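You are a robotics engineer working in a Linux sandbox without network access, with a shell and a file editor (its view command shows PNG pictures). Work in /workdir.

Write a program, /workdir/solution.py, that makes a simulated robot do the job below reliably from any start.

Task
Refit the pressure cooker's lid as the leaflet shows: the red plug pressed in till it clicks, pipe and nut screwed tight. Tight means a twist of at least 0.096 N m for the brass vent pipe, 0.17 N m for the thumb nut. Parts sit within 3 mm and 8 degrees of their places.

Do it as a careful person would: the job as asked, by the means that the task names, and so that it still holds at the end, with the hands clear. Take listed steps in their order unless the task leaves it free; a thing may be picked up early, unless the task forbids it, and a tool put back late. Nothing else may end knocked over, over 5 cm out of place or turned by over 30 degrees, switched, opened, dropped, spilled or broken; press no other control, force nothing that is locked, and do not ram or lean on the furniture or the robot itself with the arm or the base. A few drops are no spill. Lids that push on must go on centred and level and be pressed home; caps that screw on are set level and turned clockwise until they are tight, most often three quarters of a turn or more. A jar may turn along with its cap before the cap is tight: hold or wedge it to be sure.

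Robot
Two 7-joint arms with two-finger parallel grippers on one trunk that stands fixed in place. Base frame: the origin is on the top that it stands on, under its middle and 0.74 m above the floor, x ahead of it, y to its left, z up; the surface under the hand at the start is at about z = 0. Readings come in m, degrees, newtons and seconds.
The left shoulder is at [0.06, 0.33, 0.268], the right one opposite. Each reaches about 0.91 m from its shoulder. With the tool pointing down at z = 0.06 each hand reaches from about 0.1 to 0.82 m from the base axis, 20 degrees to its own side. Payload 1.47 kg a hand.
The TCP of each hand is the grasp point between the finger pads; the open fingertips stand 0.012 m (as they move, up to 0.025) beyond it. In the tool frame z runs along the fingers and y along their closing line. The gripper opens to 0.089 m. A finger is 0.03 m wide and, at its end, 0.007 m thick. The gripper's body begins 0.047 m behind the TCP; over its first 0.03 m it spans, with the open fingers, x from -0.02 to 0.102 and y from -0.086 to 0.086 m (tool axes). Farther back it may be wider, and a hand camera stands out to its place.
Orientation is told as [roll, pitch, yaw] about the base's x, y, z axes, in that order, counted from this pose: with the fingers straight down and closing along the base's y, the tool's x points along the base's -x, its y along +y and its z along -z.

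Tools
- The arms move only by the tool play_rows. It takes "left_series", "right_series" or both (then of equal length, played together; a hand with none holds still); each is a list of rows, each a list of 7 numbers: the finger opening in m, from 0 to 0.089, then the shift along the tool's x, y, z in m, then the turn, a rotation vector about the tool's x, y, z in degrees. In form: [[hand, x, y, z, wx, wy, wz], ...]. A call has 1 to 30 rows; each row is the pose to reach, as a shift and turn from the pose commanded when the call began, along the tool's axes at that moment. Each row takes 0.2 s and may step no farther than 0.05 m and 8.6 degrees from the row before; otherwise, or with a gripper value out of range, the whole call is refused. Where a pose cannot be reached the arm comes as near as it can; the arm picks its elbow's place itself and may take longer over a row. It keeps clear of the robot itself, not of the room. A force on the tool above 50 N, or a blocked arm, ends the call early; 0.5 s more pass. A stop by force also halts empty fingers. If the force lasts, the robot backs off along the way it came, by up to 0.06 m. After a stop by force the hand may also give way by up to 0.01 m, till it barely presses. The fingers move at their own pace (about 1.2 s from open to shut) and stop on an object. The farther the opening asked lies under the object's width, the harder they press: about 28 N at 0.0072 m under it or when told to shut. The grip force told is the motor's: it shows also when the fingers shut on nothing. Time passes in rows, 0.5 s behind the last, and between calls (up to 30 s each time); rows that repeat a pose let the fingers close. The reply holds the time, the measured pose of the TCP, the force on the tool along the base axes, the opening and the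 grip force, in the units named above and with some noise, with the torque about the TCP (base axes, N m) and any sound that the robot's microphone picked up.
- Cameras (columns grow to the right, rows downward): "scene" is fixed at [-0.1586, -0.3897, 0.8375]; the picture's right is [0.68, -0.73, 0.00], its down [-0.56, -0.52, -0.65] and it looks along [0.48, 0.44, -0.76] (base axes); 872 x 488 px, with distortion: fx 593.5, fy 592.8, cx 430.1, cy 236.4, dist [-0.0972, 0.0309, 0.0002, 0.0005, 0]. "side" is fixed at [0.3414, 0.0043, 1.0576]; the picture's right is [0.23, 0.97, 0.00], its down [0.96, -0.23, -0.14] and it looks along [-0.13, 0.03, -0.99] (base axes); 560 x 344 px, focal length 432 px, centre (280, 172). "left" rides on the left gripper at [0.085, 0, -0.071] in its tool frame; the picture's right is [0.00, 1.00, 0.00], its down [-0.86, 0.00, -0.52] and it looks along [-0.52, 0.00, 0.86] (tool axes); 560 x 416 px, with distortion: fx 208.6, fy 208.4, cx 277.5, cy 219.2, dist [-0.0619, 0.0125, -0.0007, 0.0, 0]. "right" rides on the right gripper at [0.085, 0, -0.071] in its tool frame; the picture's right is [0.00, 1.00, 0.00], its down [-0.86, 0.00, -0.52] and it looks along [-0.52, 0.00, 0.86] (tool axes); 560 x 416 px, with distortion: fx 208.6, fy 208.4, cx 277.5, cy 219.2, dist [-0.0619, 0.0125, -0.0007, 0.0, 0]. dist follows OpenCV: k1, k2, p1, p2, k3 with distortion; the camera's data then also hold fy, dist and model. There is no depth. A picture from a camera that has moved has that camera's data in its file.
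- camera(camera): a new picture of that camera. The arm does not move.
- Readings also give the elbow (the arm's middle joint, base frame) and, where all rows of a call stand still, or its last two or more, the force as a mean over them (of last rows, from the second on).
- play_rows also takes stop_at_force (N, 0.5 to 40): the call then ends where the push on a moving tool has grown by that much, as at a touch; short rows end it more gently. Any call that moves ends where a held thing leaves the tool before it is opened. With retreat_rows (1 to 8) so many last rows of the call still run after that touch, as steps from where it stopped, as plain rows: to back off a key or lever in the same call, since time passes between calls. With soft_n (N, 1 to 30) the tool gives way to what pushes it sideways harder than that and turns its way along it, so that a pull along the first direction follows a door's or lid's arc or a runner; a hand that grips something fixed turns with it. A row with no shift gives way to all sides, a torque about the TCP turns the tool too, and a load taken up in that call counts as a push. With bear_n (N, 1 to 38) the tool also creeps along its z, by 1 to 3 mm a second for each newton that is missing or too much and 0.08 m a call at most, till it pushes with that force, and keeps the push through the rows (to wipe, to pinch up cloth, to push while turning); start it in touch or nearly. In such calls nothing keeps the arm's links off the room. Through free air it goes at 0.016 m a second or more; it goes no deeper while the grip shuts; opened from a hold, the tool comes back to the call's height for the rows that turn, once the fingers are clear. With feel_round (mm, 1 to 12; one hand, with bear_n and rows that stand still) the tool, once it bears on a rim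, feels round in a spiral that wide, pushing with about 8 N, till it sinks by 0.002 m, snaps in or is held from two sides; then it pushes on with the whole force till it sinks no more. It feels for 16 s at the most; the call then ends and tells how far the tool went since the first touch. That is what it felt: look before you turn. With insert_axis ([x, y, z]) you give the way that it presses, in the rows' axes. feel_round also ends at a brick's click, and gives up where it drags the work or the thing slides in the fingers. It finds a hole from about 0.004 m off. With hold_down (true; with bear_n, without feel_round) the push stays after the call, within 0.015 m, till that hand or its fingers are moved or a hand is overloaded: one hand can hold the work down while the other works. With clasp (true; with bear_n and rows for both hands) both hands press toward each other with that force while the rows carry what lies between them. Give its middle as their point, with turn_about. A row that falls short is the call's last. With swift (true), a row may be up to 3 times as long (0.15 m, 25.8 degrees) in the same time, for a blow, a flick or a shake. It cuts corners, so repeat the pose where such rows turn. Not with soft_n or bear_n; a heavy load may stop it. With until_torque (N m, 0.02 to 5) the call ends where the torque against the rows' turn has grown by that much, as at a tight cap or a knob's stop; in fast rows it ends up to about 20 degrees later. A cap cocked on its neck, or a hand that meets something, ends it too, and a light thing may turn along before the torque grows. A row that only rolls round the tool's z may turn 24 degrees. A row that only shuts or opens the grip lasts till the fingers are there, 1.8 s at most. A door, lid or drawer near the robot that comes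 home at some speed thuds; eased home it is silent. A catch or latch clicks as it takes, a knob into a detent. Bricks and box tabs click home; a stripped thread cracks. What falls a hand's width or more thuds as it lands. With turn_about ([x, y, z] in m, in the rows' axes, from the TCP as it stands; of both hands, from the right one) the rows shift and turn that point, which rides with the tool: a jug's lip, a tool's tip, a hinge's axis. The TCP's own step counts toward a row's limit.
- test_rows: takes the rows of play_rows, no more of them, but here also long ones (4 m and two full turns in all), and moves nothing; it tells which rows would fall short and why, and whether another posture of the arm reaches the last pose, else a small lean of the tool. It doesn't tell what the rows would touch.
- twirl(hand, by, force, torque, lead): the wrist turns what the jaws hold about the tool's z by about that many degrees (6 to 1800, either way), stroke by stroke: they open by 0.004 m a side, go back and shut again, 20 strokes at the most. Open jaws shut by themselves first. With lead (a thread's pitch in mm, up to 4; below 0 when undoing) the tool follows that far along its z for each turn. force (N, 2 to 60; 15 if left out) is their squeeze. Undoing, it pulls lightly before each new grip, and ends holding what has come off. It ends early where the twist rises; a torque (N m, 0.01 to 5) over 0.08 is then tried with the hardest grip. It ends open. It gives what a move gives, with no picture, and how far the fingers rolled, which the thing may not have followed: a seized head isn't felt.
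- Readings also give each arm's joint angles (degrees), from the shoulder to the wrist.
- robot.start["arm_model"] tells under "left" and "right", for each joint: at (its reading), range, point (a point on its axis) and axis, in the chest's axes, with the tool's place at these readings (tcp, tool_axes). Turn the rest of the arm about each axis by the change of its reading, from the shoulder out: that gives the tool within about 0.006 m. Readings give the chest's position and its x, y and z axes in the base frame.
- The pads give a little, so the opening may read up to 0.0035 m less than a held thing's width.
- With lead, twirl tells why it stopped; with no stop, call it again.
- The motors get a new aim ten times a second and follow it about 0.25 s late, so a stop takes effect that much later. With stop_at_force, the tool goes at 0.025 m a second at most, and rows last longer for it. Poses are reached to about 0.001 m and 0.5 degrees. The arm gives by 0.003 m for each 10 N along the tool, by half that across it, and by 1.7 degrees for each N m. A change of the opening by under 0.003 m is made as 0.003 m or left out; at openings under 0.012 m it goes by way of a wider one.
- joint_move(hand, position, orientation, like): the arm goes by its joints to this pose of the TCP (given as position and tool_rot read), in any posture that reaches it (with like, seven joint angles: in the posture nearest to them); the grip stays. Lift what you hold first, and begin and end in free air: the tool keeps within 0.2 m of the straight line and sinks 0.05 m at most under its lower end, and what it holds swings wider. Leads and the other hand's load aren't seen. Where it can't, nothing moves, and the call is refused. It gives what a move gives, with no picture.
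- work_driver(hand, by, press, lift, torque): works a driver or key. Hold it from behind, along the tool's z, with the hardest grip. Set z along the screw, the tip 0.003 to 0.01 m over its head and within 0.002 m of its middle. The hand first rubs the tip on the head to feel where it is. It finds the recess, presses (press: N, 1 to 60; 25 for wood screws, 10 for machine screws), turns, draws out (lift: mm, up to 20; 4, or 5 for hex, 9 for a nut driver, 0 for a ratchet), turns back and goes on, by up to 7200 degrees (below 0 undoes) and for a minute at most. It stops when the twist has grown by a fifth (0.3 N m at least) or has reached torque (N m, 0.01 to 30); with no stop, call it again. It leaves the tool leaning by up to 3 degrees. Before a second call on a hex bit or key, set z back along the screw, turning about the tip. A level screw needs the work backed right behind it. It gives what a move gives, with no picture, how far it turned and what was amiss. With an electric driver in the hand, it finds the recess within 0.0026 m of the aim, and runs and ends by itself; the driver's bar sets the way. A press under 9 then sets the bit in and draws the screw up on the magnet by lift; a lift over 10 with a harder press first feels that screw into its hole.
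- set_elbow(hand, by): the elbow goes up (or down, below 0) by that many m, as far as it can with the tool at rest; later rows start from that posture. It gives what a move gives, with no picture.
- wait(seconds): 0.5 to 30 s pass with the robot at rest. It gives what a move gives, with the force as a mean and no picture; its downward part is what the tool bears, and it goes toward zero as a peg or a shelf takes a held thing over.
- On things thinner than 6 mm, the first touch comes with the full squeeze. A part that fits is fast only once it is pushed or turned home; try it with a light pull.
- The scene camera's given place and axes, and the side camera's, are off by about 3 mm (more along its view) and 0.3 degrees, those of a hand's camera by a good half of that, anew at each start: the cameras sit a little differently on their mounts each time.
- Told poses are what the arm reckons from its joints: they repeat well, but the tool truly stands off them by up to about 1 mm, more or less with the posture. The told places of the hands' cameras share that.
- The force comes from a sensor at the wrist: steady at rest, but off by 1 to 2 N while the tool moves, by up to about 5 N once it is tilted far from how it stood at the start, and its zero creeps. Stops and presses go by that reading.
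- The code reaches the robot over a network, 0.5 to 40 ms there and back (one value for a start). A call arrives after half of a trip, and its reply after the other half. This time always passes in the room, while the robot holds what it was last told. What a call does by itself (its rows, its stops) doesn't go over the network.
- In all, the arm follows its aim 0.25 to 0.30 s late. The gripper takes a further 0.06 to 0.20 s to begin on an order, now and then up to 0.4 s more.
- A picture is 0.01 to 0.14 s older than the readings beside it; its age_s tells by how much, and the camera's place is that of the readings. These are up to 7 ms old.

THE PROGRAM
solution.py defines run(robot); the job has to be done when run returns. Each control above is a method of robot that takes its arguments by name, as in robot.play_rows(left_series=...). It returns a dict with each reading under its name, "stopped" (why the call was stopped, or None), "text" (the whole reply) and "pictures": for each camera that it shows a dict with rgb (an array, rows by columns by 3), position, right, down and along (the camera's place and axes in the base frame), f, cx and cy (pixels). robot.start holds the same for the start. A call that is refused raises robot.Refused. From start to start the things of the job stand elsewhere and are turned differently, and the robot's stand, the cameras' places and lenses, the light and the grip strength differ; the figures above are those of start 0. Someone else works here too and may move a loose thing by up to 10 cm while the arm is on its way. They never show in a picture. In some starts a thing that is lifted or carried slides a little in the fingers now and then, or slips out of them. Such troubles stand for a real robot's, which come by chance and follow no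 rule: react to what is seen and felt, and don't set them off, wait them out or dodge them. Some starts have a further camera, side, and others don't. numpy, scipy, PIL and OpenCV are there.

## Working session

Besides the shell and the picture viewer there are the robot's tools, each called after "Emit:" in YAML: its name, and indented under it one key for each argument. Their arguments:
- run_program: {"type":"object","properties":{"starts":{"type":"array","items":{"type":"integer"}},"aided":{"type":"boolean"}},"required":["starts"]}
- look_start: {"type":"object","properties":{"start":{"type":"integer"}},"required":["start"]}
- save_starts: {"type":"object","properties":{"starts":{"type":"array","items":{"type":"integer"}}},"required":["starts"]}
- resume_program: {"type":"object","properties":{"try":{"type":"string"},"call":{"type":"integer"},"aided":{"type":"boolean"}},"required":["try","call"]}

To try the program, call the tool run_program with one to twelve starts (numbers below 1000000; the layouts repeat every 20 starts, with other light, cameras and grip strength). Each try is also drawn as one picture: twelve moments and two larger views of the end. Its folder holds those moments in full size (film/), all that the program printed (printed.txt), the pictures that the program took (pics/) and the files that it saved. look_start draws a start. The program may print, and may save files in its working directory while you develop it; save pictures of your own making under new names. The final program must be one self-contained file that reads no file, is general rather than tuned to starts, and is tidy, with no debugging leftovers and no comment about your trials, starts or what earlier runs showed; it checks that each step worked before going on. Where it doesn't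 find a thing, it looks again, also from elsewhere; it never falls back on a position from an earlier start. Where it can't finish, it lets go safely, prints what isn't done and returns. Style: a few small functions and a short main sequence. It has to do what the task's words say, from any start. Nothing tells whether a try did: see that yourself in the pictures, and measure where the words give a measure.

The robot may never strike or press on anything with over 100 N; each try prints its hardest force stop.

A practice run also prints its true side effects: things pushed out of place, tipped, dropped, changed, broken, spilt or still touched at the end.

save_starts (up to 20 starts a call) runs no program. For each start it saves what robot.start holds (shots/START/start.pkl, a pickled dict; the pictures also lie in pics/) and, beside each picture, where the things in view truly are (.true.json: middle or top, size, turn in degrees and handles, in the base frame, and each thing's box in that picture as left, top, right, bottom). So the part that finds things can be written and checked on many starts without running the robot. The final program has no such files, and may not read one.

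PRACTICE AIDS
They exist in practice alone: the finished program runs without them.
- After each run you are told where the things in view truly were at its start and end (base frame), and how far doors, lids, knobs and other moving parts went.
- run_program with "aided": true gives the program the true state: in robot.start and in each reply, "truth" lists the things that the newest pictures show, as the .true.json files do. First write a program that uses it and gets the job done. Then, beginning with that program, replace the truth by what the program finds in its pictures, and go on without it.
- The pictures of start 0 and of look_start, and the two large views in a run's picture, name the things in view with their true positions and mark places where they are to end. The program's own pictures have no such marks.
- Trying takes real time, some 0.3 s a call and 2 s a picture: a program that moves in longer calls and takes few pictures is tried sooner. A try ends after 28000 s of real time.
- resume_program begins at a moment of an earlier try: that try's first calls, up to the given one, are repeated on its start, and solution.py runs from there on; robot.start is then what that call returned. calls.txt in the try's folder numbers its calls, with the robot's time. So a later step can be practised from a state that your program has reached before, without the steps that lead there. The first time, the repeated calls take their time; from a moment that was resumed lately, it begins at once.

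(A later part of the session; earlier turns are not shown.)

Emit:
run_program:
  starts: [140,141,142,143,144,147,149,150,155,158]

```text
start 140: the program ran to its end; ended at 857 s after 561 calls; force stops 0; side effects: none; picture: runs/051_start140/film.png
truly, at the start (base frame, m): small cooker lid middle [0.222, -0.067, 0.03], turned 116.0 degrees; yellow pressure pin middle [0.385, 0.144, 0.011], turned 44.0 degrees; valve weight middle [0.385, 0.23, 0.016], turned -109.0 degrees; black lid handle middle [0.407, -0.168, 0.008], turned 101.0 degrees; red safety plug middle [0.236, 0.083, 0.01], turned 117.0 degrees; brass vent pipe middle [0.272, 0.383, 0.01], turned -157.0 degrees; thumb nut middle [0.287, -0.224, 0.007], turned 157.0 degrees; leaflet middle [0.558, 0.029, 0.133], turned -90.0 degrees; valve board middle [0.23, 0.27, 0.009], turned -90.0 degrees
truly, at the end (base frame, m): small cooker lid middle [0.221, -0.067, 0.03], turned 113.0 degrees; yellow pressure pin middle [0.208, -0.112, 0.038], turned -1.0 degrees; valve weight middle [0.221, -0.067, 0.066], turned -167.0 degrees; black lid handle middle [0.177, 0.038, 0.038], turned 113.0 degrees; red safety plug middle [0.263, -0.088, 0.038], turned 110.0 degrees; brass vent pipe middle [0.221, -0.067, 0.047], turned 130.0 degrees; thumb nut middle [0.194, -0.002, 0.053], turned -78.0 degrees
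Setback: the handle is not in the fingers
The lid is refitted.

start 141: the program ran to its end; ended at 876 s after 568 calls; force stops 0; side effects: none; picture: runs/051_start141/film.png
truly, at the start (base frame, m): small cooker lid middle [0.276, 0.037, 0.03], turned -69.0 degrees; yellow pressure pin middle [0.226, 0.513, 0.011], turned 132.0 degrees; valve weight middle [0.092, 0.019, 0.016], turned -94.0 degrees; black lid handle middle [0.335, -0.27, 0.008], turned -34.0 degrees; red safety plug middle [0.24, 0.245, 0.01], turned 42.0 degrees; brass vent pipe middle [0.301, 0.303, 0.01], turned 26.0 degrees; thumb nut middle [0.146, -0.131, 0.007], turned -70.0 degrees; leaflet middle [0.523, 0.026, 0.133], turned -88.0 degrees; valve board middle [0.18, 0.32, 0.009], turned -90.0 degrees
truly, at the end (base frame, m): small cooker lid middle [0.279, 0.036, 0.03], turned -73.0 degrees; yellow pressure pin middle [0.297, 0.079, 0.038], turned 35.0 degrees; valve weight middle [0.279, 0.035, 0.066], turned -157.0 degrees; black lid handle middle [0.313, -0.072, 0.038], turned -73.0 degrees; red safety plug middle [0.24, 0.061, 0.038], turned 99.0 degrees; brass vent pipe middle [0.279, 0.036, 0.047], turned 138.0 degrees; thumb nut middle [0.3, -0.031, 0.053], turned 34.0 degrees
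The lid is refitted.

start 142: the program ran to its end; ended at 988 s after 728 calls; force stops 1, the hardest at 59 N; side effects: none; picture: runs/051_start142/film.png
truly, at the start (base frame, m): small cooker lid middle [0.219, -0.011, 0.03], turned -34.0 degrees; yellow pressure pin middle [0.458, 0.173, 0.011], turned 97.0 degrees; valve weight middle [0.151, 0.241, 0.016], turned -131.0 degrees; black lid handle middle [0.226, -0.208, 0.008], turned 28.0 degrees; red safety plug middle [0.393, 0.094, 0.01], turned 16.0 degrees; brass vent pipe middle [0.467, 0.087, 0.01], turned 43.0 degrees; thumb nut middle [0.185, -0.392, 0.007], turned -152.0 degrees; valve board middle [0.28, 0.22, 0.009], turned -90.0 degrees; leaflet middle [0.624, -0.11, 0.133], turned -92.0 degrees
truly, at the end (base frame, m): small cooker lid middle [0.222, -0.012, 0.03], turned -35.0 degrees; yellow pressure pin middle [0.21, 0.033, 0.038], turned 50.0 degrees; valve weight middle [0.223, -0.012, 0.066], turned -76.0 degrees; black lid handle middle [0.315, -0.076, 0.038], turned -35.0 degrees; red safety plug middle [0.175, -0.016, 0.038], turned -27.0 degrees; brass vent pipe middle [0.222, -0.012, 0.047], turned -120.0 degrees; thumb nut middle [0.279, -0.052, 0.053], turned 106.0 degrees
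Setback: the pipe is not in the fingers
The lid is refitted.

start 143: the program ran to its end; ended at 1094 s after 724 calls; force stops 1, the hardest at 50 N; side effects: none; picture: runs/051_start143/film.png
truly, at the start (base frame, m): small cooker lid middle [0.255, -0.092, 0.03], turned 153.0 degrees; yellow pressure pin middle [0.047, -0.102, 0.011], turned 38.0 degrees; valve weight middle [0.314, 0.088, 0.016], turned -30.0 degrees; black lid handle middle [0.214, -0.373, 0.008], turned 31.0 degrees; red safety plug middle [0.384, 0.091, 0.01], turned -93.0 degrees; brass vent pipe middle [0.118, 0.085, 0.01], turned -19.0 degrees; thumb nut middle [0.374, -0.369, 0.007], turned -173.0 degrees; leaflet middle [0.534, -0.1, 0.133], turned -90.0 degrees; valve board middle [0.18, 0.17, 0.009], turned -90.0 degrees
truly, at the end (base frame, m): small cooker lid middle [0.255, -0.093, 0.03], turned 150.0 degrees; yellow pressure pin middle [0.271, -0.137, 0.038], turned -18.0 degrees; valve weight middle [0.255, -0.093, 0.066], turned -53.0 degrees; black lid handle middle [0.156, -0.037, 0.038], turned 150.0 degrees; red safety plug middle [0.301, -0.085, 0.038], turned -111.0 degrees; brass vent pipe middle [0.255, -0.093, 0.047], turned 155.0 degrees; thumb nut middle [0.194, -0.058, 0.053], turned -21.0 degrees
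Setback: stopped in row 4 (left hand): the held thing left the tool; the commanded pose is now the measured one
Setback: stopped in row 1 (left hand): the held thing left the tool; the commanded pose is now the measured one
The lid is refitted.

start 144: the program ran to its end; ended at 843 s after 554 calls; force stops 0; side effects: none; picture: runs/051_start144/film.png
truly, at the start (base frame, m): small cooker lid middle [0.393, -0.11, 0.03], turned -145.0 degrees; yellow pressure pin middle [0.195, -0.092, 0.011], turned -37.0 degrees; valve weight middle [0.303, 0.317, 0.016], turned -132.0 degrees; black lid handle middle [0.45, -0.399, 0.008], turned 87.0 degrees; red safety plug middle [0.167, -0.034, 0.01], turned -33.0 degrees; brass vent pipe middle [0.218, 0.185, 0.01], turned 112.0 degrees; thumb nut middle [0.34, -0.281, 0.007], turned -132.0 degrees; valve board middle [0.28, 0.12, 0.009], turned -90.0 degrees; leaflet middle [0.634, -0.15, 0.133], turned -90.0 degrees
truly, at the end (base frame, m): small cooker lid middle [0.394, -0.11, 0.03], turned -145.0 degrees; yellow pressure pin middle [0.441, -0.114, 0.038], turned -70.0 degrees; valve weight middle [0.395, -0.11, 0.066], turned -179.0 degrees; black lid handle middle [0.302, -0.175, 0.038], turned -145.0 degrees; red safety plug middle [0.407, -0.065, 0.038], turned -16.0 degrees; brass vent pipe middle [0.394, -0.11, 0.047], turned -18.0 degrees; thumb nut middle [0.337, -0.15, 0.053], turned -28.0 degrees
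The lid is refitted.

start 147: the program ran to its end; ended at 916 s after 604 calls; force stops 0; side effects: none; picture: runs/051_start147/film.png
truly, at the start (base frame, m): small cooker lid middle [0.175, -0.02, 0.03], turned -74.0 degrees; yellow pressure pin middle [0.321, -0.08, 0.011], turned 138.0 degrees; valve weight middle [0.373, -0.049, 0.016], turned 57.0 degrees; black lid handle middle [0.51, -0.219, 0.008], turned 171.0 degrees; red safety plug middle [0.408, 0.202, 0.01], turned -59.0 degrees; brass vent pipe middle [0.166, 0.165, 0.01], turned 146.0 degrees; thumb nut middle [0.364, -0.166, 0.007], turned 173.0 degrees; leaflet middle [0.602, 0.053, 0.133], turned -86.0 degrees; valve board middle [0.28, 0.22, 0.009], turned -90.0 degrees
truly, at the end (base frame, m): small cooker lid middle [0.177, -0.024, 0.03], turned -81.0 degrees; yellow pressure pin middle [0.201, 0.016, 0.038], turned 150.0 degrees; valve weight middle [0.177, -0.024, 0.066], turned 28.0 degrees; black lid handle middle [0.196, -0.136, 0.038], turned -80.0 degrees; red safety plug middle [0.141, 0.006, 0.038], turned -67.0 degrees; brass vent pipe middle [0.177, -0.024, 0.047], turned 98.0 degrees; thumb nut middle [0.188, -0.093, 0.053], turned -74.0 degrees
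Setback: stopped in row 14 (right hand): the held thing left the tool; the commanded pose is now the measured one
The lid is refitted.

start 149: the program ran to its end; ended at 914 s after 631 calls; force stops 0; side effects: none; picture: runs/051_start149/film.png
truly, at the start (base frame, m): small cooker lid middle [0.285, 0.054, 0.03], turned -90.0 degrees; yellow pressure pin middle [0.166, 0.021, 0.011], turned 6.0 degrees; valve weight middle [0.427, 0.079, 0.016], turned 111.0 degrees; black lid handle middle [0.266, -0.208, 0.008], turned -94.0 degrees; red safety plug middle [0.138, 0.19, 0.01], turned 103.0 degrees; brass vent pipe middle [0.264, 0.386, 0.01], turned -13.0 degrees; thumb nut middle [0.249, -0.324, 0.007], turned 89.0 degrees; leaflet middle [0.574, -0.03, 0.133], turned -88.0 degrees; valve board middle [0.23, 0.27, 0.009], turned -90.0 degrees
truly, at the end (base frame, m): small cooker lid middle [0.288, 0.052, 0.03], turned -93.0 degrees; yellow pressure pin middle [0.32, 0.087, 0.038], turned 35.0 degrees; valve weight middle [0.289, 0.052, 0.066], turned 135.0 degrees; black lid handle middle [0.283, -0.061, 0.038], turned -93.0 degrees; red safety plug middle [0.26, 0.09, 0.038], turned -160.0 degrees; brass vent pipe middle [0.288, 0.052, 0.047], turned -12.0 degrees; thumb nut middle [0.285, -0.018, 0.053], turned -164.0 degrees
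Setback: the pipe is not in the fingers
The lid is refitted.

start 150: the program ran to its end; ended at 795 s after 539 calls; force stops 0; side effects: none; picture: runs/051_start150/film.png
truly, at the start (base frame, m): small cooker lid middle [0.422, 0.068, 0.03], turned 95.0 degrees; yellow pressure pin middle [0.418, 0.236, 0.011], turned -15.0 degrees; valve weight middle [0.185, 0.304, 0.016], turned 83.0 degrees; black lid handle middle [0.388, -0.152, 0.008], turned 104.0 degrees; red safety plug middle [0.276, 0.111, 0.01], turned -72.0 degrees; brass vent pipe middle [0.409, 0.359, 0.01], turned 128.0 degrees; thumb nut middle [0.464, -0.144, 0.007], turned -5.0 degrees; leaflet middle [0.636, 0.033, 0.133], turned -90.0 degrees; valve board middle [0.28, 0.32, 0.009], turned -90.0 degrees
truly, at the end (base frame, m): small cooker lid middle [0.423, 0.069, 0.03], turned 94.0 degrees; yellow pressure pin middle [0.396, 0.032, 0.038], turned -47.0 degrees; valve weight middle [0.424, 0.069, 0.066], turned -46.0 degrees; black lid handle middle [0.415, 0.182, 0.038], turned 94.0 degrees; red safety plug middle [0.455, 0.035, 0.038], turned -66.0 degrees; brass vent pipe middle [0.423, 0.069, 0.047], turned 152.0 degrees; thumb nut middle [0.419, 0.139, 0.053], turned 105.0 degrees
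The lid is refitted.

start 155: the program ran to its end; ended at 1112 s after 788 calls; force stops 0; side effects: none; picture: runs/051_start155/film.png
truly, at the start (base frame, m): small cooker lid middle [0.262, -0.142, 0.03], turned -132.0 degrees; yellow pressure pin middle [0.353, 0.228, 0.011], turned 148.0 degrees; valve weight middle [0.186, 0.064, 0.016], turned 40.0 degrees; black lid handle middle [0.341, -0.419, 0.008], turned 121.0 degrees; red safety plug middle [0.157, 0.211, 0.01], turned -126.0 degrees; brass vent pipe middle [0.193, 0.297, 0.01], turned 137.0 degrees; thumb nut middle [0.488, -0.394, 0.007], turned -149.0 degrees; leaflet middle [0.574, -0.106, 0.133], turned -90.0 degrees; valve board middle [0.28, 0.22, 0.009], turned -90.0 degrees
truly, at the end (base frame, m): small cooker lid middle [0.261, -0.144, 0.03], turned -135.0 degrees; yellow pressure pin middle [0.308, -0.14, 0.038], turned 99.0 degrees; valve weight middle [0.261, -0.144, 0.066], turned 32.0 degrees; black lid handle middle [0.182, -0.225, 0.038], turned -134.0 degrees; red safety plug middle [0.265, -0.097, 0.038], turned -38.0 degrees; brass vent pipe middle [0.261, -0.144, 0.047], turned 134.0 degrees; thumb nut middle [0.212, -0.193, 0.053], turned 90.0 degrees
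Setback: stopped in row 3 (left hand): the held thing left the tool; the commanded pose is now the measured one
Setback: stopped in row 1 (left hand): the held thing left the tool; the commanded pose is now the measured one
The lid is refitted.

start 158: the program ran to its end; ended at 874 s after 614 calls; force stops 0; side effects: none; picture: runs/051_start158/film.png
truly, at the start (base frame, m): small cooker lid middle [0.395, 0.123, 0.03], turned -71.0 degrees; yellow pressure pin middle [0.109, 0.249, 0.011], turned -74.0 degrees; valve weight middle [0.384, 0.329, 0.016], turned -51.0 degrees; black lid handle middle [0.387, -0.239, 0.008], turned -106.0 degrees; red safety plug middle [0.185, 0.27, 0.01], turned -28.0 degrees; brass vent pipe middle [0.206, 0.144, 0.01], turned 138.0 degrees; thumb nut middle [0.22, 0.007, 0.007], turned -89.0 degrees; leaflet middle [0.634, 0.1, 0.133], turned -90.0 degrees; valve board middle [0.28, 0.37, 0.009], turned -90.0 degrees
truly, at the end (base frame, m): small cooker lid middle [0.398, 0.123, 0.03], turned -79.0 degrees; yellow pressure pin middle [0.421, 0.164, 0.038], turned 44.0 degrees; valve weight middle [0.398, 0.122, 0.066], turned -84.0 degrees; black lid handle middle [0.42, 0.012, 0.038], turned -79.0 degrees; red safety plug middle [0.362, 0.152, 0.038], turned -127.0 degrees; brass vent pipe middle [0.398, 0.123, 0.047], turned 161.0 degrees; thumb nut middle [0.412, 0.054, 0.053], turned 16.0 degrees; valve board middle [0.28, 0.37, 0.009], turned -90.0 degrees
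The lid is refitted.
```

```bash
cd /workdir; cmp solution.py bak9/solution.py && cmp solution.py runs/051_start140/solution.py && echo same; python3 - <<'E'
import numpy as np
# lid x y yaw, then pin weight handle plug pipe nut (x y), from the run's end report; all heights there are the seated ones
D={140:(221,-67,113,208,-112,221,-67,177,38,263,-88,221,-67,194,-2),141:(279,36,-73,297,79,279,35,313,-72,240,61,279,36,300,-31),
142:(222,-12,-35,210,33,223,-12,315,-76,175,-16,222,-12,279,-52),143:(255,-93,150,271,-137,255,-93,156,-37,301,-85,255,-93,194,-58),
144:(394,-110,-145,441,-114,395,-110,302,-175,407,-65,394,-110,337,-150),147:(177,-24,-81,201,16,177,-24,196,-136,141,6,177,-24,188,-93),
149:(288,52,-93,320,87,289,52,283,-61,260,90,288,52,285,-18),150:(423,69,94,396,32,424,69,415,182,455,35,423,69,419,139),
155:(261,-144,-135,308,-140,261,-144,182,-225,265,-97,261,-144,212,-193),158:(398,123,-79,421,164,398,122,420,12,362,152,398,123,412,54)}
S=np.array([(-36,30),(0,0),(113.5,0),(-36,-30),(0,0),(70,0)])
for s,d in D.items():
    a=np.radians(d[2]); R=np.array([[np.cos(a),-np.sin(a)],[np.sin(a),np.cos(a)]])
    print(s,np.linalg.norm(np.reshape(d[3:],(6,2))-(S@R.T+d[:2]),axis=1).round(1))
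E
for s in 142 143; do grep -v "^[0-9]* [0-9.]* s [a-z_]*$" runs/051_start$s/calls.txt | head -5; done; ls runs/051_start142; ls runs/051_start147/pics | grep png | sort -n | tail -42 | tr '\n' ' '
```

```text
same
140 [0.6 0.  0.6 0.5 0.  0.7]
141 [0.3 1.  1.  0.7 0.  0.5]
142 [0.4 1.  1.1 0.3 0.  0.4]
143 [0.2 0.  1.  0.2 0.  0.4]
144 [0.3 1.  1.  0.8 0.  0.4]
147 [0.2 0.  1.2 1.1 0.  0.1]
149 [0.6 1.  1.  0.5 0.  0.7]
150 [1.1 1.  0.2 0.5 0.  0.9]
155 [0.4 0.  1.5 0.4 0.  0.7]
158 [0.4 1.  0.5 0.7 0.  0.7]
calls.txt
film
film.png
pics
printed.txt
solution.py
103_left.png 111_left.png 115_left.png 145_right.png 151_right.png 159_right.png 163_right.png 186_left.png 213_left.png 241_left.png 250_left.png 257_left.png 261_left.png 342_left.png 350_left.png 357_left.png 362_left.png 383_right.png 403_left.png 407_left.png 411_left.png 415_left.png 425_right.png 429_right.png 433_right.png 437_right.png 447_right.png 455_right.png 463_right.png 467_right.png 479_right.png 488_right.png 495_right.png 499_right.png 618_right.png 622_right.png 626_right.png 630_right.png 638_left.png 642_left.png 646_left.png 651_left.png 
```

View /workdir/runs/051_start147/film.png

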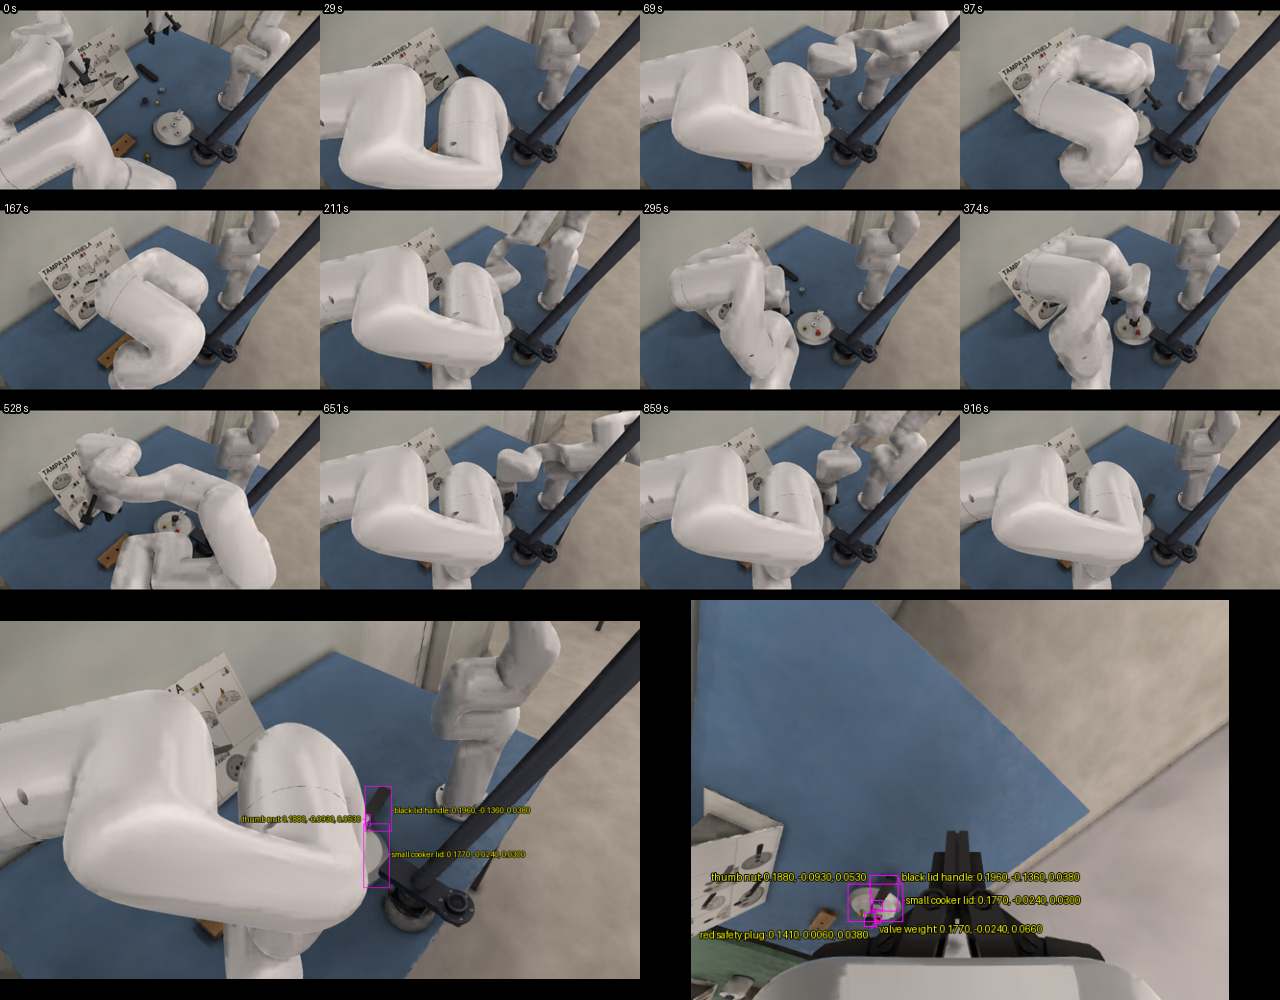

